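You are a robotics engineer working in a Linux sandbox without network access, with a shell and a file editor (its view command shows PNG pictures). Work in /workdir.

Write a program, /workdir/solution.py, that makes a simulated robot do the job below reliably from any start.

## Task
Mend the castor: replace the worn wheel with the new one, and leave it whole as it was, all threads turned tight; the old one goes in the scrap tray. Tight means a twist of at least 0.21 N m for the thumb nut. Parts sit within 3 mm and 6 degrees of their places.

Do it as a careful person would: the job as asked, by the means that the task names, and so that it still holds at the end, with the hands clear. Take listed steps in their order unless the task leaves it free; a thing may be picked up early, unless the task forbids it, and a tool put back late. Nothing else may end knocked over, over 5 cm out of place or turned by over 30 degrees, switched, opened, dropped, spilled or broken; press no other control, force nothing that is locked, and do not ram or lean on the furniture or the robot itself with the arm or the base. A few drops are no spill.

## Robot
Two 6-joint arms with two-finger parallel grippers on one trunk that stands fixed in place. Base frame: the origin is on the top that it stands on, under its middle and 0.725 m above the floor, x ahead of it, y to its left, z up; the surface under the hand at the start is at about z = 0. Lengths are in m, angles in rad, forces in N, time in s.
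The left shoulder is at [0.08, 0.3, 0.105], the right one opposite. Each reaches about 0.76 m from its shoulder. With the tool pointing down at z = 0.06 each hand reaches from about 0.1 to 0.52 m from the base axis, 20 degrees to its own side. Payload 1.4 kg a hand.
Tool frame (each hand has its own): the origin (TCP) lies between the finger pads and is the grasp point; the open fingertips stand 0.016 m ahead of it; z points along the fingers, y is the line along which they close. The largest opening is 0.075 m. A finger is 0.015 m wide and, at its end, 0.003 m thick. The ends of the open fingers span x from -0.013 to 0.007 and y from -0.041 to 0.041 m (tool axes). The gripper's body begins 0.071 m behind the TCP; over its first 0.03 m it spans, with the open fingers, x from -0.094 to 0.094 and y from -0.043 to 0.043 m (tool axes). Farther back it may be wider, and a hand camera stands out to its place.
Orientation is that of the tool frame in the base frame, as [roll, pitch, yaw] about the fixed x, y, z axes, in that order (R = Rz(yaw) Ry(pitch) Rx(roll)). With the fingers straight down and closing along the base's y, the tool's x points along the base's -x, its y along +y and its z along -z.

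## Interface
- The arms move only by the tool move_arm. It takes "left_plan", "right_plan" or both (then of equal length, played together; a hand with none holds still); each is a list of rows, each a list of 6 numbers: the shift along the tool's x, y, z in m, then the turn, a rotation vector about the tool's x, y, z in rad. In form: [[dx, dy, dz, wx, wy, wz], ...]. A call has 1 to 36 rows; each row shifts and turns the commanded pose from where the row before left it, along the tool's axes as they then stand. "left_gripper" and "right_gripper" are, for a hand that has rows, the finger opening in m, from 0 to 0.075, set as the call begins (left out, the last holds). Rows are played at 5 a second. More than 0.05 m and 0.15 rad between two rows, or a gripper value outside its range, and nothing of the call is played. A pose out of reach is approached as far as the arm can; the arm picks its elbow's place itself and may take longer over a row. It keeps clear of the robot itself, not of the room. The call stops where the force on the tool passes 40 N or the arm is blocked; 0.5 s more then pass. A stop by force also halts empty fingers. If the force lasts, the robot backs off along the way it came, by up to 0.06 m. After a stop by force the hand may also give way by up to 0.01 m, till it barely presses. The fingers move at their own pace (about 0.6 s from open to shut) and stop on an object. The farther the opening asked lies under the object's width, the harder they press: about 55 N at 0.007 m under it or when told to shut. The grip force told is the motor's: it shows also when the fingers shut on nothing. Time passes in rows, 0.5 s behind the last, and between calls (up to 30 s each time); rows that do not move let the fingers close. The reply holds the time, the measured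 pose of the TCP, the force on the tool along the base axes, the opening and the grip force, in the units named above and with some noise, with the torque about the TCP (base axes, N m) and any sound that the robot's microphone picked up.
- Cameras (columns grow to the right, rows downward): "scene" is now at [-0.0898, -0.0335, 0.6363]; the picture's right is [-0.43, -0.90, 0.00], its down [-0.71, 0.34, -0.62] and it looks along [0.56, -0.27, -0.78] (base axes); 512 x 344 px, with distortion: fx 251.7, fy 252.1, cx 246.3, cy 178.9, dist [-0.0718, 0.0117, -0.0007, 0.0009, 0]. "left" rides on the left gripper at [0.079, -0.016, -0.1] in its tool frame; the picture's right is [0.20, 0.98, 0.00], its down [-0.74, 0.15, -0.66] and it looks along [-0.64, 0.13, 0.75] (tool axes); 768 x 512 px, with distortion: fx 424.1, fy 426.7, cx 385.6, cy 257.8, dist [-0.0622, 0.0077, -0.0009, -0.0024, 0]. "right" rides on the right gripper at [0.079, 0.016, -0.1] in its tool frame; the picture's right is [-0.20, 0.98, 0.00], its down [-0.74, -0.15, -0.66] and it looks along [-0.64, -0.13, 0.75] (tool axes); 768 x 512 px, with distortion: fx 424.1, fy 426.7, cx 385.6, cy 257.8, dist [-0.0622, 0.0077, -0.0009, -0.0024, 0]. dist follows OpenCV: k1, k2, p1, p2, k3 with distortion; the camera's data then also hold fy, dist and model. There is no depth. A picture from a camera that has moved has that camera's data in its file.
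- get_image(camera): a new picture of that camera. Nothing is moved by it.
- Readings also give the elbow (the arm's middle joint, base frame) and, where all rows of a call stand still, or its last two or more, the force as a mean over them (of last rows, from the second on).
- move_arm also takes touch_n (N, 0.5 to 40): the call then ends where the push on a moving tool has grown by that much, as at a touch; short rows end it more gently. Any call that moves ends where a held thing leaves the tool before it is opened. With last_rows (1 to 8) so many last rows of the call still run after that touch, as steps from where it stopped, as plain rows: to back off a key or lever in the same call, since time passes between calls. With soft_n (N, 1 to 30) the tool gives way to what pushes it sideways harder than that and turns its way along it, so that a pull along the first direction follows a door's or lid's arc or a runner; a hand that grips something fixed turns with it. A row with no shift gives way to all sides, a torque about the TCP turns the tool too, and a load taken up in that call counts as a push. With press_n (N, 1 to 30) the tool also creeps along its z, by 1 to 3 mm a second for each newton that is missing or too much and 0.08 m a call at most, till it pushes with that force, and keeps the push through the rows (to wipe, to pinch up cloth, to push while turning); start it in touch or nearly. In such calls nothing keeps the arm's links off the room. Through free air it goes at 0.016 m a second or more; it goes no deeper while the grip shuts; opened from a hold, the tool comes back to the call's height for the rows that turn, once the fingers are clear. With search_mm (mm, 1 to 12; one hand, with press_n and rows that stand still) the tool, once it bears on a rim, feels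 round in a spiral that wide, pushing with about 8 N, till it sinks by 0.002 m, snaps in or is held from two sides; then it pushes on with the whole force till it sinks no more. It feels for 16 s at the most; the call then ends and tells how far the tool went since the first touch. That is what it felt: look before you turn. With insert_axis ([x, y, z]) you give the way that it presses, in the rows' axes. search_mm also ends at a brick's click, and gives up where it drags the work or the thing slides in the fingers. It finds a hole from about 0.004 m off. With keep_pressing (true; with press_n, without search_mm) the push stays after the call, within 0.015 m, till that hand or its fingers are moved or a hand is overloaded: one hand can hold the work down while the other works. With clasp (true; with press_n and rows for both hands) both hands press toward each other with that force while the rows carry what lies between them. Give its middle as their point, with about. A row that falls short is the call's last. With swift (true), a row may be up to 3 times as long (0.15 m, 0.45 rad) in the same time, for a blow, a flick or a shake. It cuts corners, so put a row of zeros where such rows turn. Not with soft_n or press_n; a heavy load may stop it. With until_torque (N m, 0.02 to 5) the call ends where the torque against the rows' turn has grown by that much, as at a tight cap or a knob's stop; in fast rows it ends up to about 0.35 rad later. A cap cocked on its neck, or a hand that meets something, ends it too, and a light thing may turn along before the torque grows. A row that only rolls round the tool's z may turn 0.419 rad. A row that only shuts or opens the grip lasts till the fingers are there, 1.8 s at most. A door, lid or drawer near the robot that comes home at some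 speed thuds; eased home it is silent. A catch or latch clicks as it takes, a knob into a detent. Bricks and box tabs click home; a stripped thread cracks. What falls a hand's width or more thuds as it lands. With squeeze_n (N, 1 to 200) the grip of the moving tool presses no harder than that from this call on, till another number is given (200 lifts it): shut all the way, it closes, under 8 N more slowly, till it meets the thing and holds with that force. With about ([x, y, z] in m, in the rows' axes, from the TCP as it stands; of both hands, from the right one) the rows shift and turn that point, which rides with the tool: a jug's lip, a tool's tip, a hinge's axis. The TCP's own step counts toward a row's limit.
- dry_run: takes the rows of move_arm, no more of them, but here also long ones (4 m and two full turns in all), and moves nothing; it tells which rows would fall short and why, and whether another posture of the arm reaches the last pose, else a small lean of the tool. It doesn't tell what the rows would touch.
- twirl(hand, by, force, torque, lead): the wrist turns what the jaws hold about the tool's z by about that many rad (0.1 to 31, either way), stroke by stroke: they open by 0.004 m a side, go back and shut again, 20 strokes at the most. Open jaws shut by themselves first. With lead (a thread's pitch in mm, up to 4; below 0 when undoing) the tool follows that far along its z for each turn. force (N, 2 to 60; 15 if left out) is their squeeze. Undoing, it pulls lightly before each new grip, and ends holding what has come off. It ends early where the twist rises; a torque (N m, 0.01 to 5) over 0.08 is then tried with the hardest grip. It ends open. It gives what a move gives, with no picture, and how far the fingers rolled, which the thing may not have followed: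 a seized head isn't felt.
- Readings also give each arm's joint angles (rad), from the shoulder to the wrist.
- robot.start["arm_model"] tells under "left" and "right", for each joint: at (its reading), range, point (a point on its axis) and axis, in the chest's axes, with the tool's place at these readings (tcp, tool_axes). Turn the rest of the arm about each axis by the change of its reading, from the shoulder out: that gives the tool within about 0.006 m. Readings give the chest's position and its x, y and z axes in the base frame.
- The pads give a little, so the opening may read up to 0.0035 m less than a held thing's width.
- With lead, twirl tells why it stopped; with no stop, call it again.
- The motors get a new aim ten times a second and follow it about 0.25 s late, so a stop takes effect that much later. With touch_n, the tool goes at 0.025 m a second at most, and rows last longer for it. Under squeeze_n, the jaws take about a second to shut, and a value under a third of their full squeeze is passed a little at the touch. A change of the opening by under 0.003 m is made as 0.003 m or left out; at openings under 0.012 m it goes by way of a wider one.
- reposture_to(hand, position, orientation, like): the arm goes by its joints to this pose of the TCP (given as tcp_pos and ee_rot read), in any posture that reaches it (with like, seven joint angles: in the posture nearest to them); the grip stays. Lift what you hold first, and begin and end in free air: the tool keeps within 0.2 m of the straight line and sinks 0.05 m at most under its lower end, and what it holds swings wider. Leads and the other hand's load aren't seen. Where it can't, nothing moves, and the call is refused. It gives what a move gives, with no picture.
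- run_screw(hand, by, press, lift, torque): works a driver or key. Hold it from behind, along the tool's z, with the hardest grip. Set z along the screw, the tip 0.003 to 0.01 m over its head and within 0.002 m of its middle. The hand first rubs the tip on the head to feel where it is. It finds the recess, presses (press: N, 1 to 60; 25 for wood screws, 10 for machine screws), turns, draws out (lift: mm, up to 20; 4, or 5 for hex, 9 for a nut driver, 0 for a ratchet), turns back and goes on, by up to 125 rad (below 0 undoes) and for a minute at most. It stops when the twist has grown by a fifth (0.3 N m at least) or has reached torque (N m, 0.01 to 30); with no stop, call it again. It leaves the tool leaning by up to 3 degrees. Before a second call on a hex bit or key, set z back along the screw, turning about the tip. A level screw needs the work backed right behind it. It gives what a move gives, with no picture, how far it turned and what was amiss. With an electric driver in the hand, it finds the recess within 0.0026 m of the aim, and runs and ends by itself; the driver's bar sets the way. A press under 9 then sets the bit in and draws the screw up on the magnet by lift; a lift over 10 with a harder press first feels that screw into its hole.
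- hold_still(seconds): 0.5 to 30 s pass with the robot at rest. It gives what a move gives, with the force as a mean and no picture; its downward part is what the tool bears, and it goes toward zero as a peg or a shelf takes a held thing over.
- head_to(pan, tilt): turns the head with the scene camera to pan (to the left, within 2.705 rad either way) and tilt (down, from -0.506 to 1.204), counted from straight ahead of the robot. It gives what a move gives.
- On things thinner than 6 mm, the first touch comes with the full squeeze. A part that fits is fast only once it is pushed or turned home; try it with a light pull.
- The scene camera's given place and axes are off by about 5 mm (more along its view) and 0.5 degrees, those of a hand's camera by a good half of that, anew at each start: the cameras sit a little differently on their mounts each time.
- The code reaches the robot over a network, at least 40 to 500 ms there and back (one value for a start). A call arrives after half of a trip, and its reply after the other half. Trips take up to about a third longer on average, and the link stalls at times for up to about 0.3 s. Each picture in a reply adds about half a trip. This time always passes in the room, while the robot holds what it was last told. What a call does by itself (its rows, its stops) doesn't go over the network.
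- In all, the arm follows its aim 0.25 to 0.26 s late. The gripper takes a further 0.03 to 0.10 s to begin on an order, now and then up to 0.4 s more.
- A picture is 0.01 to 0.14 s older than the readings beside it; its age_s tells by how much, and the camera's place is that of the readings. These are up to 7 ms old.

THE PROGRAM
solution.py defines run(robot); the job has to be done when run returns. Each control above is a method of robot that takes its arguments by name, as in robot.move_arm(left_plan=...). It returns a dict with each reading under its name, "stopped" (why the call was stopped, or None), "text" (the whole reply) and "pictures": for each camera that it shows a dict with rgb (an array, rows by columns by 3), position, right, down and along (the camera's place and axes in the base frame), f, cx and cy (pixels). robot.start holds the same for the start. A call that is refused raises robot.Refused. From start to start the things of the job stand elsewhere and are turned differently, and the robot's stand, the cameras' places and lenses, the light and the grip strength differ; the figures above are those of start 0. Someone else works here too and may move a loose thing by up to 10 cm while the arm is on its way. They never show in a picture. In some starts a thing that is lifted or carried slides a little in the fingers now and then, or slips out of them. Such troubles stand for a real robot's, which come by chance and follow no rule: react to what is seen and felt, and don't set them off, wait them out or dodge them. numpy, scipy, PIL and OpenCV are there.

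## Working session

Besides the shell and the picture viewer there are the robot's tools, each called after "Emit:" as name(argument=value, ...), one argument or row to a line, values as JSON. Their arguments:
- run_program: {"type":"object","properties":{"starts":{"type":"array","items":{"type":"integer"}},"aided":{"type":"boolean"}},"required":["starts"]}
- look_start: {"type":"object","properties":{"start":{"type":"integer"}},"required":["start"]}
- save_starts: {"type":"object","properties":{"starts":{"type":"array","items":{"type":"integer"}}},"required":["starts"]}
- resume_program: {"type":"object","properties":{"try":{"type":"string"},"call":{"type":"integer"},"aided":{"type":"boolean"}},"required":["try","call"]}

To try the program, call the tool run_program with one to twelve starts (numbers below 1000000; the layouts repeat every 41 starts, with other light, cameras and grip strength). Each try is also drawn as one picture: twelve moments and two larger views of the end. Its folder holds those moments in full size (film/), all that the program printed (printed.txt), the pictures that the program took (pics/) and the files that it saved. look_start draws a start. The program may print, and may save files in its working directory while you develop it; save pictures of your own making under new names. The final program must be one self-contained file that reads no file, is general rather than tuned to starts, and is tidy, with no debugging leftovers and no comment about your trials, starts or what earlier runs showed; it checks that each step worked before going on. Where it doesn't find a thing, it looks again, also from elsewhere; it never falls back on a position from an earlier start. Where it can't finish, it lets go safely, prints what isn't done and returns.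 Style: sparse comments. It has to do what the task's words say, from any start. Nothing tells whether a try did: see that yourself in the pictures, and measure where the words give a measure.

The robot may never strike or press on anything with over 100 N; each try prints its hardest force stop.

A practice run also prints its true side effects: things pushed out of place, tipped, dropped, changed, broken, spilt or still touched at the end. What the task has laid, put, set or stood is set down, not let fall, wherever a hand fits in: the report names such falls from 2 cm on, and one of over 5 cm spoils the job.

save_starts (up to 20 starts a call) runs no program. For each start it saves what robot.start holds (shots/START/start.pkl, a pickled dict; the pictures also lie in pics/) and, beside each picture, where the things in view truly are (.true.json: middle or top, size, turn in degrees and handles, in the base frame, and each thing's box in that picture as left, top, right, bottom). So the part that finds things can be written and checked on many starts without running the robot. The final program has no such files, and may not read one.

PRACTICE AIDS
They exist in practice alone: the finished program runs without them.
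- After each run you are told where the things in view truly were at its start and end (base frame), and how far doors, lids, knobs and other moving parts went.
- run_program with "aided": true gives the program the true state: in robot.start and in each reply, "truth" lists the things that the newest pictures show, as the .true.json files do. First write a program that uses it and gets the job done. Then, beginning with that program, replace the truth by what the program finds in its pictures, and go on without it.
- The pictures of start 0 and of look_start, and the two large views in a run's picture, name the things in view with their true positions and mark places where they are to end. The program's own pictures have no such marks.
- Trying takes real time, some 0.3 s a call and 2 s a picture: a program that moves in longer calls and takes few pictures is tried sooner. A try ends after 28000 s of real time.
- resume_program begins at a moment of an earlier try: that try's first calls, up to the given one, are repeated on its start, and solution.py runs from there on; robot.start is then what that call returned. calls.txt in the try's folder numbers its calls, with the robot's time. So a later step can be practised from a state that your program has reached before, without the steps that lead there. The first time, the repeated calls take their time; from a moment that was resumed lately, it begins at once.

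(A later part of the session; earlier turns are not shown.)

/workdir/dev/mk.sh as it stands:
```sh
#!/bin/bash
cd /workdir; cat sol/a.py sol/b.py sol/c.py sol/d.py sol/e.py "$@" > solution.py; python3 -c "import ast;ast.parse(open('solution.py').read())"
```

Emit:
run_program(
  starts=[144,145,146,147,148,149,150,151,152,153,154,155],
)

```text
start 144: the program ran to its end; ended at 1243 s after 794 calls; force stops 0; side effects: none; picture: runs/052_start144/film.png
truly, at the start (base frame, m): new wheel middle [0.196, 0.38, 0.029], turned -113.0 degrees; side plate middle [0.3, 0.041, 0.099], turned -90.0 degrees; thumb nut middle [0.3, -0.003, 0.111], turned -90.0 degrees; thumb nut middle [0.3, 0.085, 0.111], turned -90.0 degrees; yellow axle cap middle [0.3, 0.085, 0.126], turned -90.0 degrees; worn wheel middle [0.3, 0.085, 0.059], turned -90.0 degrees; scrap tray top [0.31, -0.25, 0.013], turned -90.0 degrees; scrap tray middle [0.31, -0.25, 0.023], turned -90.0 degrees; repair board middle [0.32, 0.085, 0.005], turned -90.0 degrees; castor leaflet middle [0.573, 0.058, 0.133], turned -93.0 degrees; castor fork in its holder middle [0.3, 0.022, 0.068], turned -90.0 degrees; mackerel tin middle [0.67, -0.65, 0.115], turned -10.0 degrees
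truly, at the end (base frame, m): new wheel middle [0.3, 0.085, 0.059], turned 84.0 degrees; side plate middle [0.3, 0.041, 0.099], turned -91.0 degrees; thumb nut middle [0.3, -0.003, 0.111], turned 35.0 degrees; thumb nut middle [0.3, 0.085, 0.111], turned 77.0 degrees; yellow axle cap middle [0.3, 0.085, 0.126], turned -59.0 degrees; worn wheel middle [0.31, -0.252, 0.035], turned -139.0 degrees; scrap tray top [0.31, -0.25, 0.013], turned -90.0 degrees; scrap tray middle [0.31, -0.25, 0.023], turned -90.0 degrees; ginger sweet carton back flap middle [0.365, -0.545, 0.215], turned to 106.0 degrees (shut 0.0, open 108.0); repair board middle [0.32, 0.085, 0.005], turned -90.0 degrees; ginger sweet carton left flap middle [0.274, -0.68, 0.216], turned to 100.0 degrees (shut 0.0, open 108.0); ginger sweet bag middle [0.364, -0.682, 0.132], turned 0.0 degrees; ginger sweet carton middle [0.365, -0.68, 0.125], turned 0.0 degrees; castor fork in its holder middle [0.3, 0.023, 0.068], turned -90.0 degrees
truly, parts that move: ginger sweet carton back flap turns from 0 (shut) to 108 (open) degrees: 106 at the start, 106 to 106 on the way, 106 at the end; ginger sweet carton right flap turns from 0 (shut) to 108 (open) degrees: 98 at the start, 98 to 98 on the way, 98 at the end; ginger sweet carton left flap turns from 0 (shut) to 108 (open) degrees: 100 at the start, 100 to 100 on the way, 100 at the end
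The castor has its new wheel, and the worn one is in the scrap tray.

start 145: the program ran to its end; ended at 1156 s after 715 calls; force stops 0; side effects: none; picture: runs/052_start145/film.png
truly, at the start (base frame, m): new wheel middle [0.232, 0.397, 0.031], turned -179.0 degrees; side plate middle [0.25, -0.009, 0.099], turned -90.0 degrees; thumb nut middle [0.25, -0.053, 0.111], turned -90.0 degrees; thumb nut middle [0.25, 0.035, 0.111], turned -90.0 degrees; yellow axle cap middle [0.25, 0.035, 0.126], turned -90.0 degrees; worn wheel middle [0.25, 0.035, 0.059], turned -90.0 degrees; scrap tray top [0.26, -0.3, 0.013], turned -90.0 degrees; scrap tray middle [0.26, -0.3, 0.023], turned -90.0 degrees; castor leaflet middle [0.505, 0.019, 0.133], turned -89.0 degrees; castor fork in its holder middle [0.25, -0.028, 0.068], turned -90.0 degrees; repair board middle [0.27, 0.035, 0.005], turned -90.0 degrees; ginger sweet carton back flap middle [0.315, -0.595, 0.215], turned to 106.0 degrees (shut 0.0, open 108.0); ginger sweet carton middle [0.315, -0.73, 0.125], turned 0.0 degrees; yut throwing stick middle [0.38, 0.732, 0.046], turned -90.0 degrees
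truly, at the end (base frame, m): new wheel middle [0.25, 0.035, 0.059], turned 35.0 degrees; side plate middle [0.25, -0.009, 0.099], turned -90.0 degrees; thumb nut middle [0.25, -0.053, 0.111], turned 24.0 degrees; thumb nut middle [0.25, 0.035, 0.111], turned 38.0 degrees; yellow axle cap middle [0.25, 0.035, 0.126], turned -64.0 degrees; worn wheel middle [0.26, -0.302, 0.035], turned -151.0 degrees; scrap tray top [0.26, -0.3, 0.013], turned -90.0 degrees; scrap tray middle [0.26, -0.3, 0.023], turned -90.0 degrees; ginger sweet carton back flap middle [0.315, -0.595, 0.215], turned to 106.0 degrees (shut 0.0, open 108.0); castor fork in its holder middle [0.25, -0.027, 0.068], turned -90.0 degrees; repair board middle [0.27, 0.035, 0.005], turned -90.0 degrees; ginger sweet bag middle [0.314, -0.732, 0.132], turned 0.0 degrees; ginger sweet carton middle [0.315, -0.73, 0.125], turned 0.0 degrees; yut throwing stick middle [0.38, 0.732, 0.046], turned -90.0 degrees; castor leaflet middle [0.505, 0.019, 0.133], turned -89.0 degrees
truly, parts that move: ginger sweet carton back flap turns from 0 (shut) to 108 (open) degrees: 106 at the start, 106 to 106 on the way, 106 at the end; ginger sweet carton right flap turns from 0 (shut) to 108 (open) degrees: 98 at the start, 98 to 98 on the way, 98 at the end
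The castor has its new wheel, and the worn one is in the scrap tray.

start 146: the program ran to its end; ended at 1213 s after 725 calls; force stops 0; side effects: none; picture: runs/052_start146/film.png
truly, at the start (base frame, m): new wheel middle [0.246, 0.391, 0.031], turned -125.0 degrees; side plate middle [0.3, -0.059, 0.099], turned -90.0 degrees; thumb nut middle [0.3, -0.103, 0.111], turned -90.0 degrees; thumb nut middle [0.3, -0.015, 0.111], turned -90.0 degrees; yellow axle cap middle [0.3, -0.015, 0.126], turned -90.0 degrees; worn wheel middle [0.3, -0.015, 0.059], turned -90.0 degrees; scrap tray top [0.31, -0.35, 0.013], turned -90.0 degrees; scrap tray middle [0.31, -0.35, 0.023], turned -90.0 degrees; castor fork in its holder middle [0.3, -0.078, 0.068], turned -90.0 degrees; castor leaflet middle [0.587, 0.078, 0.133], turned -93.0 degrees; repair board middle [0.32, -0.015, 0.005], turned -90.0 degrees; yut throwing stick middle [0.43, 0.682, 0.046], turned -90.0 degrees; yut throwing stick middle [0.43, 0.714, 0.046], turned -90.0 degrees; game tray middle [0.43, 0.73, 0.05], turned -180.0 degrees
truly, at the end (base frame, m): new wheel middle [0.3, -0.015, 0.059], turned 94.0 degrees; side plate middle [0.3, -0.059, 0.099], turned -90.0 degrees; thumb nut middle [0.3, -0.103, 0.111], turned 43.0 degrees; thumb nut middle [0.3, -0.015, 0.111], turned -22.0 degrees; yellow axle cap middle [0.3, -0.015, 0.126], turned -119.0 degrees; worn wheel middle [0.308, -0.348, 0.035], turned -152.0 degrees; scrap tray top [0.31, -0.35, 0.013], turned -90.0 degrees; scrap tray middle [0.31, -0.35, 0.023], turned -90.0 degrees; castor fork in its holder middle [0.3, -0.078, 0.068], turned -90.0 degrees; ginger sweet carton back flap middle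 [0.365, -0.645, 0.215], turned to 106.0 degrees (shut 0.0, open 108.0); repair board middle [0.32, -0.015, 0.005], turned -90.0 degrees; yut throwing stick middle [0.43, 0.682, 0.046], turned -90.0 degrees; yut throwing stick middle [0.43, 0.714, 0.046], turned -90.0 degrees; castor leaflet middle [0.587, 0.078, 0.133], turned -93.0 degrees
truly, parts that move: ginger sweet carton left flap turns from 0 (shut) to 108 (open) degrees: 100 at the start, 100 to 100 on the way, 100 at the end; ginger sweet carton back flap turns from 0 (shut) to 108 (open) degrees: 106 at the start, 106 to 106 on the way, 106 at the end
The castor has its new wheel, and the worn one is in the scrap tray.

start 147: the program ran to its end; ended at 1411 s after 749 calls; force stops 0; side effects: none; picture: runs/052_start147/film.png
truly, at the start (base frame, m): new wheel middle [0.263, 0.031, 0.031], turned 98.0 degrees; side plate middle [0.3, -0.159, 0.099], turned -90.0 degrees; thumb nut middle [0.3, -0.203, 0.111], turned -90.0 degrees; thumb nut middle [0.3, -0.115, 0.111], turned -90.0 degrees; yellow axle cap middle [0.3, -0.115, 0.126], turned -90.0 degrees; worn wheel middle [0.3, -0.115, 0.059], turned -90.0 degrees; castor fork in its holder middle [0.3, -0.178, 0.068], turned -90.0 degrees; scrap tray middle [0.31, -0.45, 0.023], turned -90.0 degrees; repair board middle [0.32, -0.115, 0.005], turned -90.0 degrees; castor leaflet middle [0.608, -0.172, 0.133], turned -83.0 degrees; yut throwing stick middle [0.43, 0.582, 0.046], turned -90.0 degrees; yut throwing stick middle [0.43, 0.614, 0.046], turned -90.0 degrees; game tray middle [0.43, 0.63, 0.05], turned -180.0 degrees; new year envelope middle [0.65, 0.65, 0.036], its own corners [[0.597, 0.564,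 0.035], [0.687, 0.556, 0.035], [0.703, 0.736, 0.035], [0.613, 0.744, 0.035]], 100% lying open
truly, at the end (base frame, m): new wheel middle [0.299, -0.116, 0.059], turned 78.0 degrees; white spacer middle [0.3, -0.115, 0.087], turned -62.0 degrees; side plate middle [0.299, -0.16, 0.099], turned -90.0 degrees; thumb nut middle [0.3, -0.203, 0.111], turned 26.0 degrees; thumb nut middle [0.3, -0.115, 0.111], turned 131.0 degrees; yellow axle cap middle [0.3, -0.115, 0.126], turned -114.0 degrees; worn wheel middle [0.31, -0.447, 0.035], turned -155.0 degrees; scrap tray top [0.31, -0.45, 0.013], turned -90.0 degrees; scrap tray middle [0.31, -0.45, 0.023], turned -90.0 degrees; castor fork in its holder middle [0.3, -0.178, 0.068], turned -90.0 degrees; repair board middle [0.32, -0.115, 0.005], turned -90.0 degrees; yut throwing stick middle [0.43, 0.614, 0.046], turned -90.0 degrees; game tray middle [0.43, 0.63, 0.05], turned -180.0 degrees; yut throwing stick middle [0.43, 0.646, 0.046], turned -90.0 degrees; ginger sweet carton back flap middle [0.365, -0.745, 0.215], turned to 106.0 degrees (shut 0.0, open 108.0); yut throwing stick middle [0.43, 0.678, 0.046], turned -90.0 degrees
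truly, parts that move: ginger sweet carton back flap turns from 0 (shut) to 108 (open) degrees: 106 at the start, 106 to 106 on the way, 106 at the end
Trying again: the axle nut slipped out of the fingers.
The castor has its new wheel, and the worn one is in the scrap tray.

start 148: the program ran to its end; ended at 1127 s after 697 calls; force stops 0; side effects: none; picture: runs/052_start148/film.png
truly, at the start (base frame, m): new wheel middle [0.221, 0.041, 0.031], turned 12.0 degrees; side plate middle [0.3, -0.159, 0.099], turned -90.0 degrees; thumb nut middle [0.3, -0.203, 0.111], turned -90.0 degrees; thumb nut middle [0.3, -0.115, 0.111], turned -90.0 degrees; yellow axle cap middle [0.3, -0.115, 0.126], turned -90.0 degrees; worn wheel middle [0.3, -0.115, 0.059], turned -90.0 degrees; scrap tray top [0.31, -0.45, 0.013], turned -90.0 degrees; castor fork in its holder middle [0.3, -0.178, 0.068], turned -90.0 degrees; castor leaflet middle [0.589, -0.236, 0.133], turned -95.0 degrees; scrap tray middle [0.31, -0.45, 0.023], turned -90.0 degrees; repair board middle [0.32, -0.115, 0.005], turned -90.0 degrees; yut throwing stick middle [0.43, 0.582, 0.046], turned -90.0 degrees; yut throwing stick middle [0.43, 0.614, 0.046], turned -90.0 degrees; game tray middle [0.43, 0.63, 0.05], turned -180.0 degrees; new year envelope middle [0.65, 0.65, 0.036], its own corners [[0.597, 0.564, 0.035], [0.687, 0.556, 0.035], [0.703, 0.736, 0.035], [0.613, 0.744, 0.035]], 100% lying open
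truly, at the end (base frame, m): new wheel middle [0.3, -0.116, 0.059], turned -16.0 degrees; white spacer middle [0.3, -0.116, 0.087], turned -66.0 degrees; side plate middle [0.3, -0.16, 0.099], turned -90.0 degrees; thumb nut middle [0.3, -0.204, 0.111], turned 71.0 degrees; thumb nut middle [0.3, -0.116, 0.111], turned 40.0 degrees; yellow axle cap middle [0.3, -0.116, 0.126], turned -86.0 degrees; worn wheel middle [0.31, -0.45, 0.035], turned -153.0 degrees; scrap tray top [0.31, -0.45, 0.013], turned -90.0 degrees; scrap tray middle [0.31, -0.45, 0.023], turned -90.0 degrees; castor fork in its holder middle [0.3, -0.178, 0.068], turned -90.0 degrees; repair board middle [0.32, -0.115, 0.005], turned -90.0 degrees; yut throwing stick middle [0.43, 0.614, 0.046], turned -90.0 degrees; game tray middle [0.43, 0.63, 0.05], turned -180.0 degrees; castor leaflet middle [0.589, -0.236, 0.133], turned -95.0 degrees; yut throwing stick middle [0.43, 0.646, 0.046], turned -90.0 degrees; yut throwing stick middle [0.43, 0.678, 0.046], turned -90.0 degrees
truly, parts that move: ginger sweet carton back flap turns from 0 (shut) to 108 (open) degrees: 106 at the start, 106 to 106 on the way, 106 at the end
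Trying again: the rear nut slipped out of the fingers.
The castor has its new wheel, and the worn one is in the scrap tray.

start 149: the program ran to its end; ended at 1229 s after 754 calls; force stops 0; side effects: none; picture: runs/052_start149/film.png
truly, at the start (base frame, m): new wheel middle [0.257, 0.42, 0.031], turned 147.0 degrees; side plate middle [0.3, 0.041, 0.099], turned -90.0 degrees; thumb nut middle [0.3, -0.003, 0.111], turned -90.0 degrees; thumb nut middle [0.3, 0.085, 0.111], turned -90.0 degrees; yellow axle cap middle [0.3, 0.085, 0.126], turned -90.0 degrees; worn wheel middle [0.3, 0.085, 0.059], turned -90.0 degrees; scrap tray top [0.31, -0.25, 0.013], turned -90.0 degrees; scrap tray middle [0.31, -0.25, 0.023], turned -90.0 degrees; repair board middle [0.32, 0.085, 0.005], turned -90.0 degrees; castor fork in its holder middle [0.3, 0.022, 0.068], turned -90.0 degrees; castor leaflet middle [0.586, 0.011, 0.133], turned -88.0 degrees; ginger sweet carton middle [0.365, -0.68, 0.125], turned 0.0 degrees; mackerel tin middle [0.67, -0.65, 0.115], turned -10.0 degrees
truly, at the end (base frame, m): new wheel middle [0.3, 0.086, 0.059], turned 76.0 degrees; side plate middle [0.299, 0.042, 0.099], turned -90.0 degrees; thumb nut middle [0.3, -0.003, 0.111], turned 36.0 degrees; thumb nut middle [0.3, 0.085, 0.111], turned 36.0 degrees; yellow axle cap middle [0.3, 0.085, 0.126], turned -61.0 degrees; worn wheel middle [0.314, -0.252, 0.035], turned -142.0 degrees; scrap tray top [0.31, -0.25, 0.013], turned -90.0 degrees; scrap tray middle [0.31, -0.25, 0.023], turned -90.0 degrees; ginger sweet carton back flap middle [0.365, -0.545, 0.215], turned to 106.0 degrees (shut 0.0, open 108.0); repair board middle [0.32, 0.085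, 0.005], turned -90.0 degrees; ginger sweet carton left flap middle [0.274, -0.68, 0.216], turned to 100.0 degrees (shut 0.0, open 108.0); ginger sweet bag middle [0.364, -0.682, 0.132], turned 0.0 degrees; ginger sweet carton middle [0.365, -0.68, 0.125], turned 0.0 degrees; castor fork in its holder middle [0.3, 0.023, 0.068], turned -90.0 degrees; ginger sweet carton right flap middle [0.454, -0.68, 0.216], turned to 98.0 degrees (shut 0.0, open 108.0)
truly, parts that move: ginger sweet carton back flap turns from 0 (shut) to 108 (open) degrees: 106 at the start, 106 to 106 on the way, 106 at the end; ginger sweet carton right flap turns from 0 (shut) to 108 (open) degrees: 98 at the start, 98 to 98 on the way, 98 at the end; ginger sweet carton left flap turns from 0 (shut) to 108 (open) degrees: 100 at the start, 100 to 100 on the way, 100 at the end
The castor has its new wheel, and the worn one is in the scrap tray.

start 150: the program ran to its end; ended at 1272 s after 729 calls; force stops 0; side effects: none; picture: runs/052_start150/film.png
truly, at the start (base frame, m): new wheel middle [0.236, 0.425, 0.031], turned 130.0 degrees; side plate middle [0.3, 0.041, 0.099], turned -90.0 degrees; thumb nut middle [0.3, -0.003, 0.111], turned -90.0 degrees; thumb nut middle [0.3, 0.085, 0.111], turned -90.0 degrees; yellow axle cap middle [0.3, 0.085, 0.126], turned -90.0 degrees; worn wheel middle [0.3, 0.085, 0.059], turned -90.0 degrees; scrap tray top [0.31, -0.25, 0.013], turned -90.0 degrees; scrap tray middle [0.31, -0.25, 0.023], turned -90.0 degrees; repair board middle [0.32, 0.085, 0.005], turned -90.0 degrees; ginger sweet carton back flap middle [0.365, -0.545, 0.215], turned to 106.0 degrees (shut 0.0, open 108.0); castor fork in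 its holder middle [0.3, 0.022, 0.068], turned -90.0 degrees; castor leaflet middle [0.611, 0.008, 0.133], turned -91.0 degrees; ginger sweet carton middle [0.365, -0.68, 0.125], turned 0.0 degrees; ginger sweet bag middle [0.364, -0.682, 0.132], turned 0.0 degrees; ginger sweet carton left flap middle [0.274, -0.68, 0.216], turned to 100.0 degrees (shut 0.0, open 108.0); mackerel tin middle [0.67, -0.65, 0.115], turned -10.0 degrees
truly, at the end (base frame, m): new wheel middle [0.3, 0.085, 0.059], turned 54.0 degrees; side plate middle [0.3, 0.041, 0.099], turned -90.0 degrees; thumb nut middle [0.3, -0.003, 0.111], turned 38.0 degrees; thumb nut middle [0.3, 0.085, 0.111], turned 32.0 degrees; yellow axle cap middle [0.3, 0.085, 0.126], turned -121.0 degrees; worn wheel middle [0.308, -0.251, 0.035], turned -139.0 degrees; scrap tray top [0.31, -0.25, 0.013], turned -90.0 degrees; scrap tray middle [0.31, -0.25, 0.023], turned -90.0 degrees; ginger sweet carton back flap middle [0.365, -0.545, 0.215], turned to 106.0 degrees (shut 0.0, open 108.0); repair board middle [0.32, 0.085, 0.005], turned -90.0 degrees; ginger sweet carton left flap middle [0.274, -0.68, 0.216], turned to 100.0 degrees (shut 0.0, open 108.0); ginger sweet bag middle [0.364, -0.682, 0.132], turned 0.0 degrees; ginger sweet carton middle [0.365, -0.68, 0.125], turned 0.0 degrees; castor fork in its holder middle [0.3, 0.023, 0.068], turned -90.0 degrees; ginger sweet carton right flap middle [0.454, -0.68, 0.216], turned to 98.0 degrees (shut 0.0, open 108.0)
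truly, parts that move: ginger sweet carton back flap turns from 0 (shut) to 108 (open) degrees: 106 at the start, 106 to 106 on the way, 106 at the end; ginger sweet carton left flap turns from 0 (shut) to 108 (open) degrees: 100 at the start, 100 to 100 on the way, 100 at the end; ginger sweet carton right flap turns from 0 (shut) to 108 (open) degrees: 98 at the start, 98 to 98 on the way, 98 at the end
The castor has its new wheel, and the worn one is in the scrap tray.

start 151: the program ran to its end; ended at 1534 s after 769 calls; force stops 0; side effects: none; picture: runs/052_start151/film.png
truly, at the start (base frame, m): new wheel middle [0.281, 0.351, 0.031], turned 159.0 degrees; side plate middle [0.3, 0.041, 0.099], turned -90.0 degrees; thumb nut middle [0.3, -0.003, 0.111], turned -90.0 degrees; thumb nut middle [0.3, 0.085, 0.111], turned -90.0 degrees; yellow axle cap middle [0.3, 0.085, 0.126], turned -90.0 degrees; worn wheel middle [0.3, 0.085, 0.059], turned -90.0 degrees; scrap tray top [0.31, -0.25, 0.013], turned -90.0 degrees; scrap tray middle [0.31, -0.25, 0.023], turned -90.0 degrees; castor leaflet middle [0.565, 0.192, 0.133], turned -94.0 degrees; repair board middle [0.32, 0.085, 0.005], turned -90.0 degrees; castor fork in its holder middle [0.3, 0.022, 0.068], turned -90.0 degrees; ginger sweet carton middle [0.365, -0.68, 0.125], turned 0.0 degrees; mackerel tin middle [0.67, -0.65, 0.115], turned -10.0 degrees
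truly, at the end (base frame, m): new wheel middle [0.298, 0.089, 0.059], turned 103.0 degrees; side plate middle [0.299, 0.045, 0.099], turned -90.0 degrees; thumb nut middle [0.298, 0.0, 0.111], turned -5.0 degrees; thumb nut middle [0.299, 0.088, 0.111], turned 64.0 degrees; yellow axle cap middle [0.299, 0.088, 0.126], turned -61.0 degrees; worn wheel middle [0.309, -0.249, 0.035], turned -136.0 degrees; scrap tray top [0.309, -0.249, 0.013], turned -90.0 degrees; scrap tray middle [0.309, -0.249, 0.023], turned -90.0 degrees; ginger sweet carton back flap middle [0.365, -0.545, 0.215], turned to 106.0 degrees (shut 0.0, open 108.0); repair board middle [0.319, 0.086, 0.005], turned -90.0 degrees; ginger sweet carton left flap middle [0.274, -0.68, 0.216], turned to 100.0 degrees (shut 0.0, open 108.0); ginger sweet bag middle [0.364, -0.682, 0.132], turned 0.0 degrees; ginger sweet carton middle [0.365, -0.68, 0.125], turned 0.0 degrees; castor fork in its holder middle [0.298, 0.026, 0.068], turned -90.0 degrees; castor leaflet middle [0.565, 0.192, 0.133], turned -94.0 degrees
truly, parts that move: ginger sweet carton back flap turns from 0 (shut) to 108 (open) degrees: 106 at the start, 106 to 106 on the way, 106 at the end; ginger sweet carton right flap turns from 0 (shut) to 108 (open) degrees: 98 at the start, 98 to 98 on the way, 98 at the end; ginger sweet carton left flap turns from 0 (shut) to 108 (open) degrees: 100 at the start, 100 to 100 on the way, 100 at the end
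Trying again: the hand does not get down around the rear nut.
Trying again: the left arm was stopped: left hand out of reach, approached as far as the arm can.
The castor has its new wheel, and the worn one is in the scrap tray.

start 152: the program ran to its end; ended at 1397 s after 850 calls; force stops 3, the hardest at 43 N; side effects: none; picture: runs/052_start152/film.png
truly, at the start (base frame, m): new wheel middle [0.273, 0.437, 0.031], turned -21.0 degrees; side plate middle [0.3, -0.059, 0.099], turned -90.0 degrees; thumb nut middle [0.3, -0.103, 0.111], turned -90.0 degrees; thumb nut middle [0.3, -0.015, 0.111], turned -90.0 degrees; yellow axle cap middle [0.3, -0.015, 0.126], turned -90.0 degrees; worn wheel middle [0.3, -0.015, 0.059], turned -90.0 degrees; scrap tray top [0.31, -0.35, 0.013], turned -90.0 degrees; scrap tray middle [0.31, -0.35, 0.023], turned -90.0 degrees; castor fork in its holder middle [0.3, -0.078, 0.068], turned -90.0 degrees; repair board middle [0.32, -0.015, 0.005], turned -90.0 degrees; castor leaflet middle [0.609, 0.036, 0.133], turned -95.0 degrees; yut throwing stick middle [0.43, 0.682, 0.046], turned -90.0 degrees; yut throwing stick middle [0.43, 0.714, 0.046], turned -90.0 degrees; game tray middle [0.43, 0.73, 0.05], turned -180.0 degrees
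truly, at the end (base frame, m): new wheel middle [0.3, -0.015, 0.059], turned -110.0 degrees; white spacer middle [0.3, -0.016, 0.087], turned -1.0 degrees; side plate middle [0.3, -0.06, 0.099], turned -89.0 degrees; thumb nut middle [0.3, -0.103, 0.111], turned 0.0 degrees; thumb nut middle [0.3, -0.015, 0.111], turned 22.0 degrees; yellow axle cap middle [0.3, -0.015, 0.126], turned -96.0 degrees; worn wheel middle [0.312, -0.348, 0.035], turned -160.0 degrees; scrap tray top [0.31, -0.35, 0.013], turned -90.0 degrees; scrap tray middle [0.31, -0.35, 0.023], turned -90.0 degrees; castor fork in its holder middle [0.3, -0.078, 0.068], turned -90.0 degrees; ginger sweet carton back flap middle [0.365, -0.645, 0.215], turned to 106.0 degrees (shut 0.0, open 108.0); repair board middle [0.32, -0.015, 0.005], turned -90.0 degrees; yut throwing stick middle [0.43, 0.682, 0.046], turned -90.0 degrees; yut throwing stick middle [0.43, 0.714, 0.046], turned -90.0 degrees
truly, parts that move: ginger sweet carton left flap turns from 0 (shut) to 108 (open) degrees: 100 at the start, 100 to 100 on the way, 100 at the end; ginger sweet carton back flap turns from 0 (shut) to 108 (open) degrees: 106 at the start, 106 to 106 on the way, 106 at the end
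Trying again: the right arm was stopped: stopped in row 5 (right hand): the force on the tool passed its limit at 40 N (the readings are from after the stop); the commanded pose is now the measured one.
Trying again: the right arm was stopped: stopped in row 4 (right hand): the force on the tool passed its limit at 40 N (the readings are from after the stop); the commanded pose is now the measured one.
The castor has its new wheel, and the worn one is in the scrap tray.

start 153: the program ran to its end; ended at 1390 s after 722 calls; force stops 0; side effects: none; picture: runs/052_start153/film.png
truly, at the start (base frame, m): new wheel middle [0.225, 0.35, 0.031], turned 119.0 degrees; side plate middle [0.3, -0.059, 0.099], turned -90.0 degrees; thumb nut middle [0.3, -0.103, 0.111], turned -90.0 degrees; thumb nut middle [0.3, -0.015, 0.111], turned -90.0 degrees; yellow axle cap middle [0.3, -0.015, 0.126], turned -90.0 degrees; worn wheel middle [0.3, -0.015, 0.059], turned -90.0 degrees; scrap tray top [0.31, -0.35, 0.013], turned -90.0 degrees; scrap tray middle [0.31, -0.35, 0.023], turned -90.0 degrees; castor fork in its holder middle [0.3, -0.078, 0.068], turned -90.0 degrees; repair board middle [0.32, -0.015, 0.005], turned -90.0 degrees; castor leaflet middle [0.599, 0.031, 0.133], turned -86.0 degrees; yut throwing stick middle [0.43, 0.682, 0.046], turned -90.0 degrees; yut throwing stick middle [0.43, 0.714, 0.046], turned -90.0 degrees; game tray middle [0.43, 0.73, 0.05], turned -180.0 degrees
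truly, at the end (base frame, m): new wheel middle [0.3, -0.015, 0.059], turned -12.0 degrees; side plate middle [0.299, -0.059, 0.099], turned -90.0 degrees; thumb nut middle [0.3, -0.103, 0.111], turned 13.0 degrees; thumb nut middle [0.3, -0.015, 0.111], turned -22.0 degrees; yellow axle cap middle [0.3, -0.015, 0.126], turned -118.0 degrees; worn wheel middle [0.311, -0.351, 0.035], turned -153.0 degrees; scrap tray top [0.31, -0.35, 0.013], turned -90.0 degrees; scrap tray middle [0.31, -0.35, 0.023], turned -90.0 degrees; castor fork in its holder middle [0.3, -0.077, 0.068], turned -90.0 degrees; ginger sweet carton back flap middle [0.365, -0.645, 0.215], turned to 106.0 degrees (shut 0.0, open 108.0); repair board middle [0.32, -0.015, 0.005], turned -90.0 degrees; yut throwing stick middle [0.43, 0.682, 0.046], turned -90.0 degrees; yut throwing stick middle [0.43, 0.714, 0.046], turned -90.0 degrees; ginger sweet carton left flap middle [0.274, -0.78, 0.216], turned to 100.0 degrees (shut 0.0, open 108.0)
truly, parts that move: ginger sweet carton left flap turns from 0 (shut) to 108 (open) degrees: 100 at the start, 100 to 100 on the way, 100 at the end; ginger sweet carton back flap turns from 0 (shut) to 108 (open) degrees: 106 at the start, 106 to 106 on the way, 106 at the end
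The castor has its new wheel, and the worn one is in the scrap tray.

start 154: the program ran to its end; ended at 1228 s after 786 calls; force stops 0; side effects: none; picture: runs/052_start154/film.png
truly, at the start (base frame, m): new wheel middle [0.28, 0.358, 0.028], turned -105.0 degrees; side plate middle [0.3, -0.159, 0.099], turned -90.0 degrees; thumb nut middle [0.3, -0.203, 0.111], turned -90.0 degrees; thumb nut middle [0.3, -0.115, 0.111], turned -90.0 degrees; yellow axle cap middle [0.3, -0.115, 0.126], turned -90.0 degrees; worn wheel middle [0.3, -0.115, 0.059], turned -90.0 degrees; castor fork in its holder middle [0.3, -0.178, 0.068], turned -90.0 degrees; scrap tray middle [0.31, -0.45, 0.023], turned -90.0 degrees; repair board middle [0.32, -0.115, 0.005], turned -90.0 degrees; castor leaflet middle [0.58, -0.083, 0.133], turned -82.0 degrees; yut throwing stick middle [0.43, 0.582, 0.046], turned -90.0 degrees; yut throwing stick middle [0.43, 0.614, 0.046], turned -90.0 degrees; game tray middle [0.43, 0.63, 0.05], turned -180.0 degrees; yut throwing stick middle [0.43, 0.646, 0.046], turned -90.0 degrees; yut throwing stick middle [0.43, 0.678, 0.046], turned -90.0 degrees; new year envelope middle [0.65, 0.65, 0.036], its own corners [[0.597, 0.564, 0.035], [0.687, 0.556, 0.035], [0.703, 0.736, 0.035], [0.613, 0.744, 0.035]], 100% lying open
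truly, at the end (base frame, m): new wheel middle [0.3, -0.115, 0.059], turned -177.0 degrees; side plate middle [0.3, -0.159, 0.099], turned -90.0 degrees; thumb nut middle [0.3, -0.203, 0.111], turned 145.0 degrees; thumb nut middle [0.3, -0.115, 0.111], turned 24.0 degrees; yellow axle cap middle [0.3, -0.115, 0.126], turned -119.0 degrees; worn wheel middle [0.307, -0.449, 0.035], turned -155.0 degrees; scrap tray top [0.31, -0.45, 0.013], turned -90.0 degrees; scrap tray middle [0.31, -0.45, 0.023], turned -90.0 degrees; castor fork in its holder middle [0.3, -0.178, 0.068], turned -90.0 degrees; repair board middle [0.32, -0.115, 0.005], turned -90.0 degrees; yut throwing stick middle [0.43, 0.614, 0.046], turned -90.0 degrees; game tray middle [0.43, 0.63, 0.05], turned -180.0 degrees; yut throwing stick middle [0.43, 0.646, 0.046], turned -90.0 degrees; yut throwing stick middle [0.43, 0.678, 0.046], turned -90.0 degrees; ginger sweet carton back flap middle [0.365, -0.745, 0.215], turned to 106.0 degrees (shut 0.0, open 108.0)
truly, parts that move: ginger sweet carton back flap turns from 0 (shut) to 108 (open) degrees: 106 at the start, 106 to 106 on the way, 106 at the end
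The castor has its new wheel, and the worn one is in the scrap tray.

start 155: the program ran to its end; ended at 1187 s after 716 calls; force stops 0; side effects: none; picture: runs/052_start155/film.png
truly, at the start (base frame, m): new wheel middle [0.306, 0.042, 0.031], turned 152.0 degrees; side plate middle [0.3, -0.159, 0.099], turned -90.0 degrees; thumb nut middle [0.3, -0.203, 0.111], turned -90.0 degrees; thumb nut middle [0.3, -0.115, 0.111], turned -90.0 degrees; yellow axle cap middle [0.3, -0.115, 0.126], turned -90.0 degrees; worn wheel middle [0.3, -0.115, 0.059], turned -90.0 degrees; castor fork in its holder middle [0.3, -0.178, 0.068], turned -90.0 degrees; scrap tray middle [0.31, -0.45, 0.023], turned -90.0 degrees; castor leaflet middle [0.575, -0.152, 0.133], turned -91.0 degrees; repair board middle [0.32, -0.115, 0.005], turned -90.0 degrees; yut throwing stick middle [0.43, 0.582, 0.046], turned -90.0 degrees; game tray middle [0.43, 0.63, 0.05], turned -180.0 degrees; new year envelope middle [0.65, 0.65, 0.036], its own corners [[0.597, 0.564, 0.035], [0.687, 0.556, 0.035], [0.703, 0.736, 0.035], [0.613, 0.744, 0.035]], 100% lying open
truly, at the end (base frame, m): new wheel middle [0.3, -0.116, 0.059], turned 136.0 degrees; side plate middle [0.3, -0.16, 0.099], turned -90.0 degrees; thumb nut middle [0.3, -0.204, 0.111], turned -111.0 degrees; thumb nut middle [0.3, -0.116, 0.111], turned 96.0 degrees; yellow axle cap middle [0.3, -0.116, 0.126], turned -118.0 degrees; worn wheel middle [0.308, -0.448, 0.035], turned -155.0 degrees; scrap tray top [0.31, -0.45, 0.013], turned -90.0 degrees; scrap tray middle [0.31, -0.45, 0.023], turned -90.0 degrees; castor fork in its holder middle [0.3, -0.178, 0.068], turned -90.0 degrees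; repair board middle [0.32, -0.115, 0.005], turned -90.0 degrees; yut throwing stick middle [0.43, 0.614, 0.046], turned -90.0 degrees; game tray middle [0.43, 0.63, 0.05], turned -180.0 degrees; yut throwing stick middle [0.43, 0.646, 0.046], turned -90.0 degrees; castor leaflet middle [0.575, -0.152, 0.133], turned -91.0 degrees; yut throwing stick middle [0.43, 0.678, 0.046], turned -90.0 degrees; ginger sweet carton back flap middle [0.365, -0.745, 0.215], turned to 106.0 degrees (shut 0.0, open 108.0)
truly, parts that move: ginger sweet carton back flap turns from 0 (shut) to 108 (open) degrees: 106 at the start, 106 to 106 on the way, 106 at the end
The castor has its new wheel, and the worn one is in the scrap tray.
```

```bash
cd /workdir && cp solution.py solution_052.py && ls runs/052_start152 runs/052_start152/pics | head -20; cat dev/pp.py; grep -n "stop\|reach" runs/052_start152/calls.txt | cut -c1-260 | head -30; echo; grep -n "reach" runs/052_start151/calls.txt | cut -c1-260 | head
```

```text
runs/052_start152:
calls.txt
film
film.png
pics
printed.txt
solution.py

runs/052_start152/pics:
000_left.json
000_left.png
000_right.json
000_right.png
000_scene.json
000_scene.png
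009_scene.json
009_scene.png
013_left.json
013_left.png
017_left.json
import sys,glob,os
from PIL import Image,ImageDraw
d='/workdir/runs/'+sys.argv[1]; cols=int(sys.argv[2]); sc=float(sys.argv[3]); box=None if sys.argv[4]=='-' else tuple(map(int,sys.argv[4].split(',')))
T={int(l.split()[0]):l.split()[1] for l in open(d+'/calls.txt') if l.strip()[0].isdigit()}
fs={int(os.path.basename(f).split('_')[0]):f for f in glob.glob(d+'/pics/*.png')}
G=[int(l.split()[0]) for l in open(d+'/calls.txt') if 'get_image' in l]; o=[fs[k] for k in sorted(fs) if k>0]; assert len(o)==len(G),(len(o),len(G)); fs=dict(zip(G,o))
ks=[]
for a in sys.argv[5:]:
    if '-' in a: lo,hi=map(int,a.split('-')); ks+=[k for k in sorted(fs) if lo<=k<=hi]
    else: ks.append(int(a))
ims=[]
for k in ks:
    im=Image.open(fs[k]).convert('RGB'); im=im.crop(box) if box else im; im=im.resize((int(im.width*sc),int(im.height*sc)),Image.LANCZOS)
    ImageDraw.Draw(im).text((3,3),'%d %s t=%s'%(k,os.path.basename(fs[k]).split('_')[1][:-4],T.get(k)),fill=(255,255,0)); ims.append(im)
w,h=ims[0].size; M=Image.new('RGB',(w*cols,h*((len(ims)+cols-1)//cols)))
for i,im in enumerate(ims): M.paste(im,(i%cols*w,i//cols*h))
M.save('/workdir/pics/m.png'); print(ks,M.size)
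```

View /workdir/runs/052_start152/film.png

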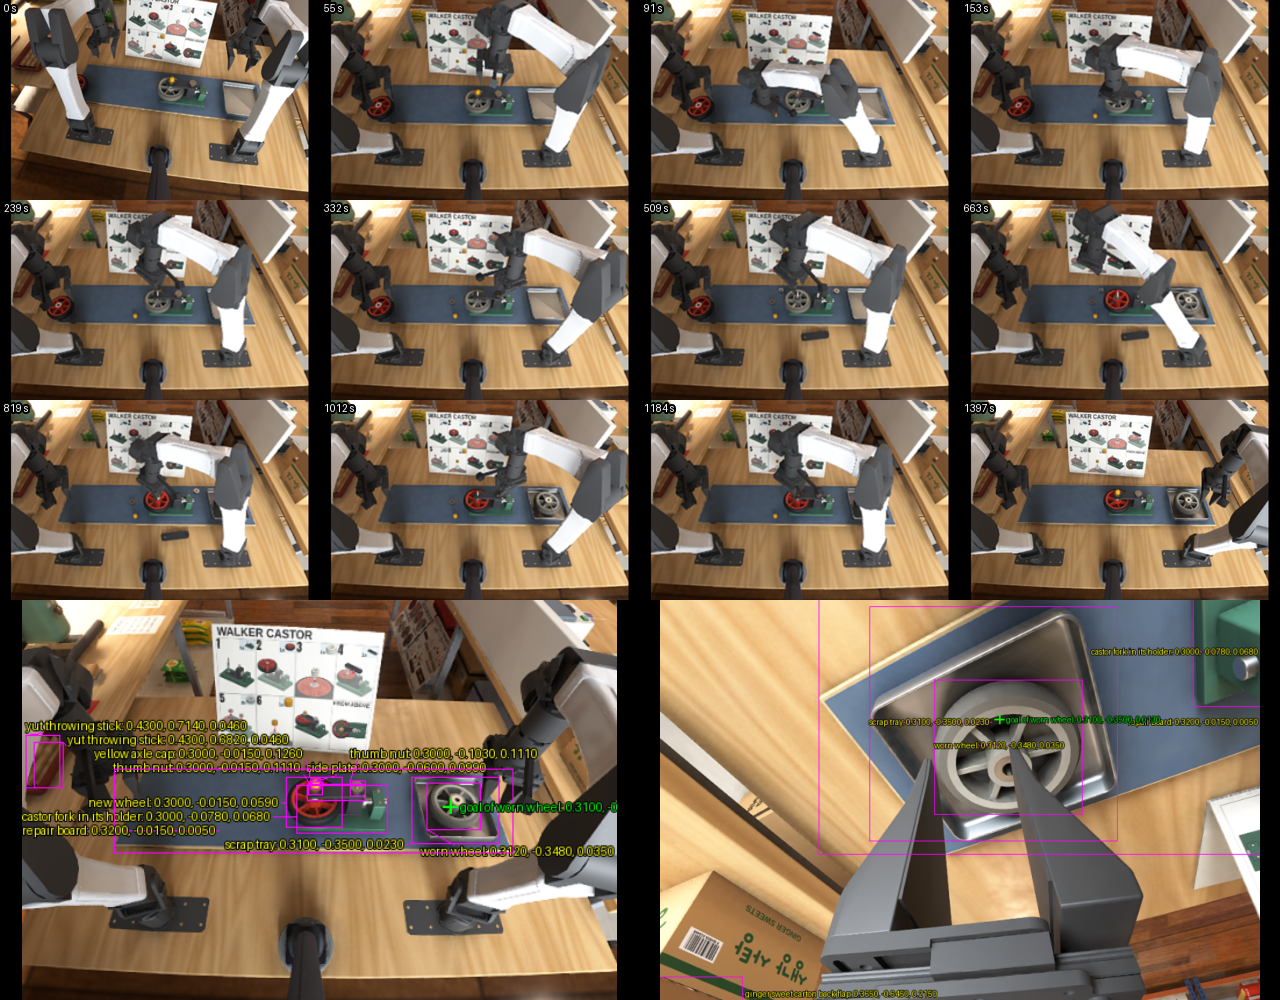

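```bash
cd /workdir && head -20 runs/052_start152/calls.txt | cut -c1-250; cat runs/052_start152/printed.txt; cat dev/cn.sh; awk '{print $3}' runs/052_start152/calls.txt | sort | uniq -c
```

```text
1 2.0 s move_arm
2 3.8 s move_arm
3 4.8 s move_arm
4 6.1 s move_arm
5 7.9 s move_arm
6 8.8 s move_arm
7 10.2 s head_to
8 10.4 s get_image
9 26.4 s move_arm
10 27.4 s move_arm
11 27.6 s get_image
12 31.6 s move_arm
13 32.6 s move_arm
14 32.8 s get_image
15 36.5 s move_arm
16 37.5 s move_arm
17 37.7 s get_image
18 41.6 s move_arm
19 42.6 s move_arm
20 42.8 s get_image
Trying again: the right arm was stopped: stopped in row 5 (right hand): the force on the tool passed its limit at 40 N (the readings are from after the stop); the commanded pose is now the measured one.
Trying again: the right arm was stopped: stopped in row 4 (right hand): the force on the tool passed its limit at 40 N (the readings are from after the stop); the commanded pose is now the measured one.
The castor has its new wheel, and the worn one is in the scrap tray.
#!/bin/bash
# list call numbers of saved states: cn.sh RUN START
d=$(ls -d /workdir/runs/$(printf %03d $1)_start$2 | head -1)
python3 - $d <<'P'
import sys,os
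d=sys.argv[1]; L=[l.split() for l in open(d+'/calls.txt') if l.strip()[0].isdigit()]
f=d+'/log.txt' if os.path.exists(d+'/log.txt') else d+'/printed.txt'
out=[]
for l in open(f):
    if l.startswith('SAVED'):
        _,n,t=l.split(); k=[i for i,c in enumerate(L) if c[3]!='get_image' and float(c[1])<=float(t)+.051][-1]; out.append('%s:%s'%(n,L[k][0]))
print(d.split('/')[-1],*out)
P
    850 s
```

```bash
cd /workdir && awk '$4=="get_image"{printf "%s:%d ",$1,$2}' runs/052_start152/calls.txt; echo; awk '$4=="get_image"{printf "%s:%d ",$1,$2}' runs/052_start151/calls.txt; echo; python3 dev/pp.py 052_start152 8 0.25 - 420-850
```

```text
8:10 11:27 14:32 17:37 20:42 25:51 28:56 31:61 34:66 37:74 39:76 42:79 47:89 59:102 63:109 65:111 119:230 121:232 124:235 129:244 142:258 146:265 148:268 201:386 203:388 206:392 211:400 225:414 229:422 231:424 234:428 239:438 253:452 257:461 259:463 263:468 268:479 282:494 286:503 289:510 291:512 294:515 299:529 319:549 325:559 327:562 330:567 333:573 338:582 340:584 344:590 349:595 400:650 406:665 410:670 412:673 415:679 418:685 422:693 438:709 440:713 442:717 446:722 449:728 452:734 456:742 473:760 475:763 478:768 481:772 484:778 489:785 496:791 530:826 534:832 538:842 541:852 545:859 548:864 552:868 557:879 562:887 569:893 600:925 604:931 607:935 610:940 613:946 618:953 626:961 645:980 647:983 650:986 703:1135 707:1141 709:1145 713:1150 716:1156 721:1163 727:1169 743:1186 745:1187 747:1189 799:1333 803:1338 805:1342 808:1346 811:1351 816:1358 823:1364 841:1383 845:1388 847:1392 
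8:12 11:30 14:36 17:41 20:46 25:56 28:62 31:68 34:74 39:85 41:88 46:94 51:105 65:124 69:132 71:135 124:266 126:269 130:275 135:285 149:304 153:313 155:315 208:448 210:450 214:456 219:466 232:483 236:492 238:495 241:499 246:512 260:531 264:541 266:544 269:549 274:561 289:581 295:592 298:601 300:604 304:609 309:624 331:653 337:664 339:668 341:672 344:678 349:687 351:691 355:697 360:703 391:745 395:753 397:758 399:761 402:768 407:777 413:784 457:841 461:849 463:853 466:858 469:863 474:874 480:882 499:906 503:913 505:918 507:922 510:929 515:938 519:943 532:961 534:963 544:979 546:982 550:988 623:1232 627:1239 630:1245 632:1249 635:1256 640:1264 645:1270 660:1290 662:1292 664:1295 716:1452 720:1459 722:1463 726:1470 729:1476 734:1485 740:1492 758:1515 764:1525 766:1528 
[422, 438, 440, 442, 446, 449, 452, 456, 473, 475, 478, 481, 484, 489, 496, 530, 534, 538, 541, 545, 548, 552, 557, 562, 569, 600, 604, 607, 610, 613, 618, 626, 645, 647, 650, 703, 707, 709, 713, 716, 721, 727, 743, 745, 747, 799, 803, 805, 808, 811, 816, 823, 841, 845, 847] (1536, 896)
```

View /workdir/pics/m.png

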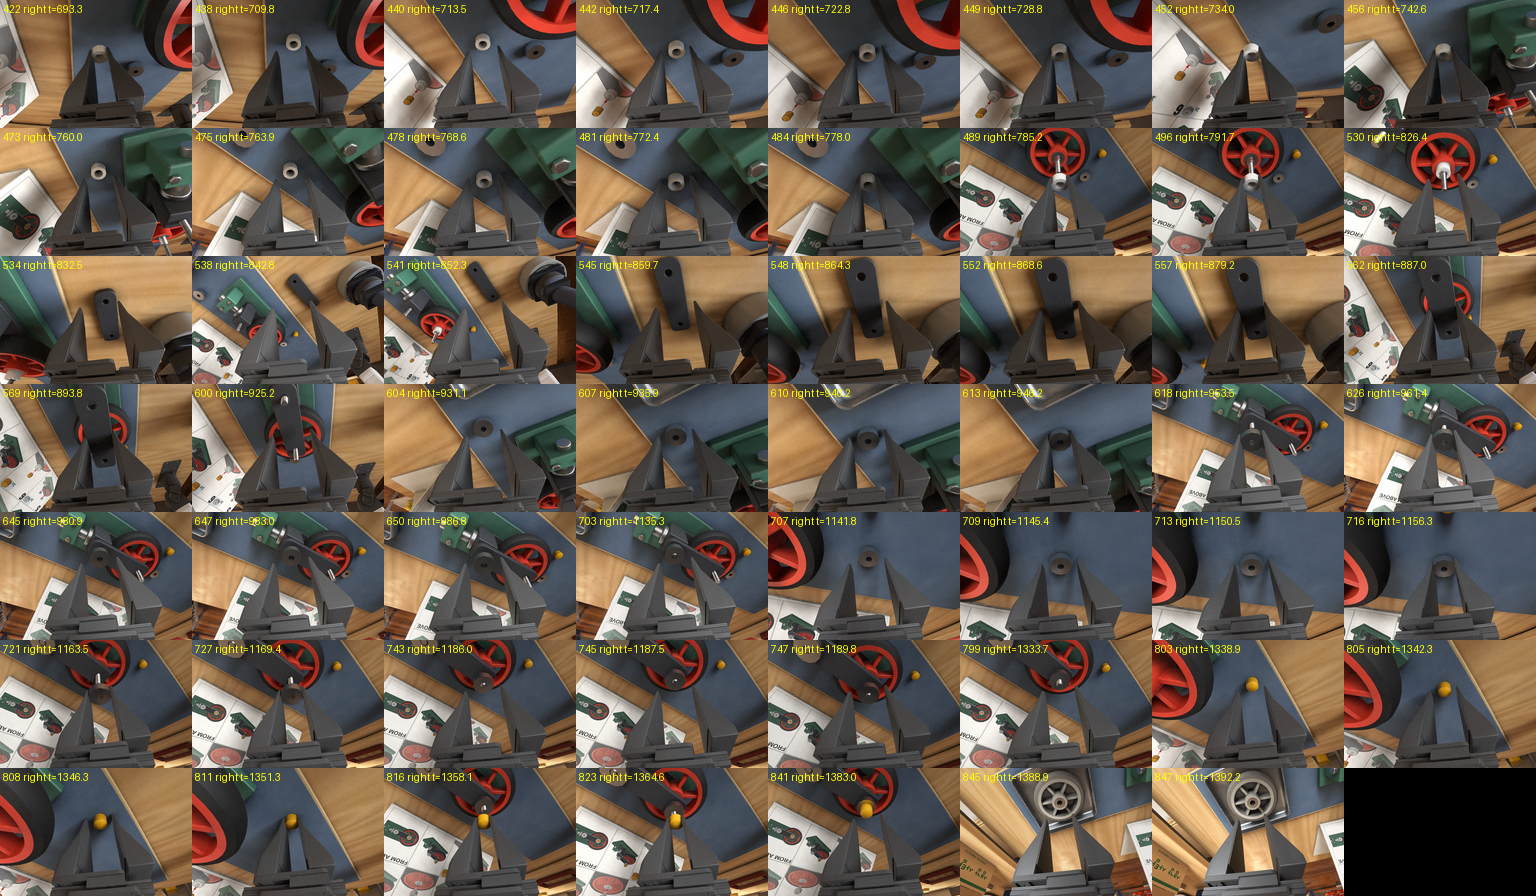

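```bash
cd /workdir && dev/mk.sh dev/hook.py && python3 dev/pp.py 052_start152 4 0.5 - 340-456
```

```text
[340, 344, 349, 400, 406, 410, 412, 415, 418, 422, 438, 440, 442, 446, 449, 452, 456] (1536, 1280)
```

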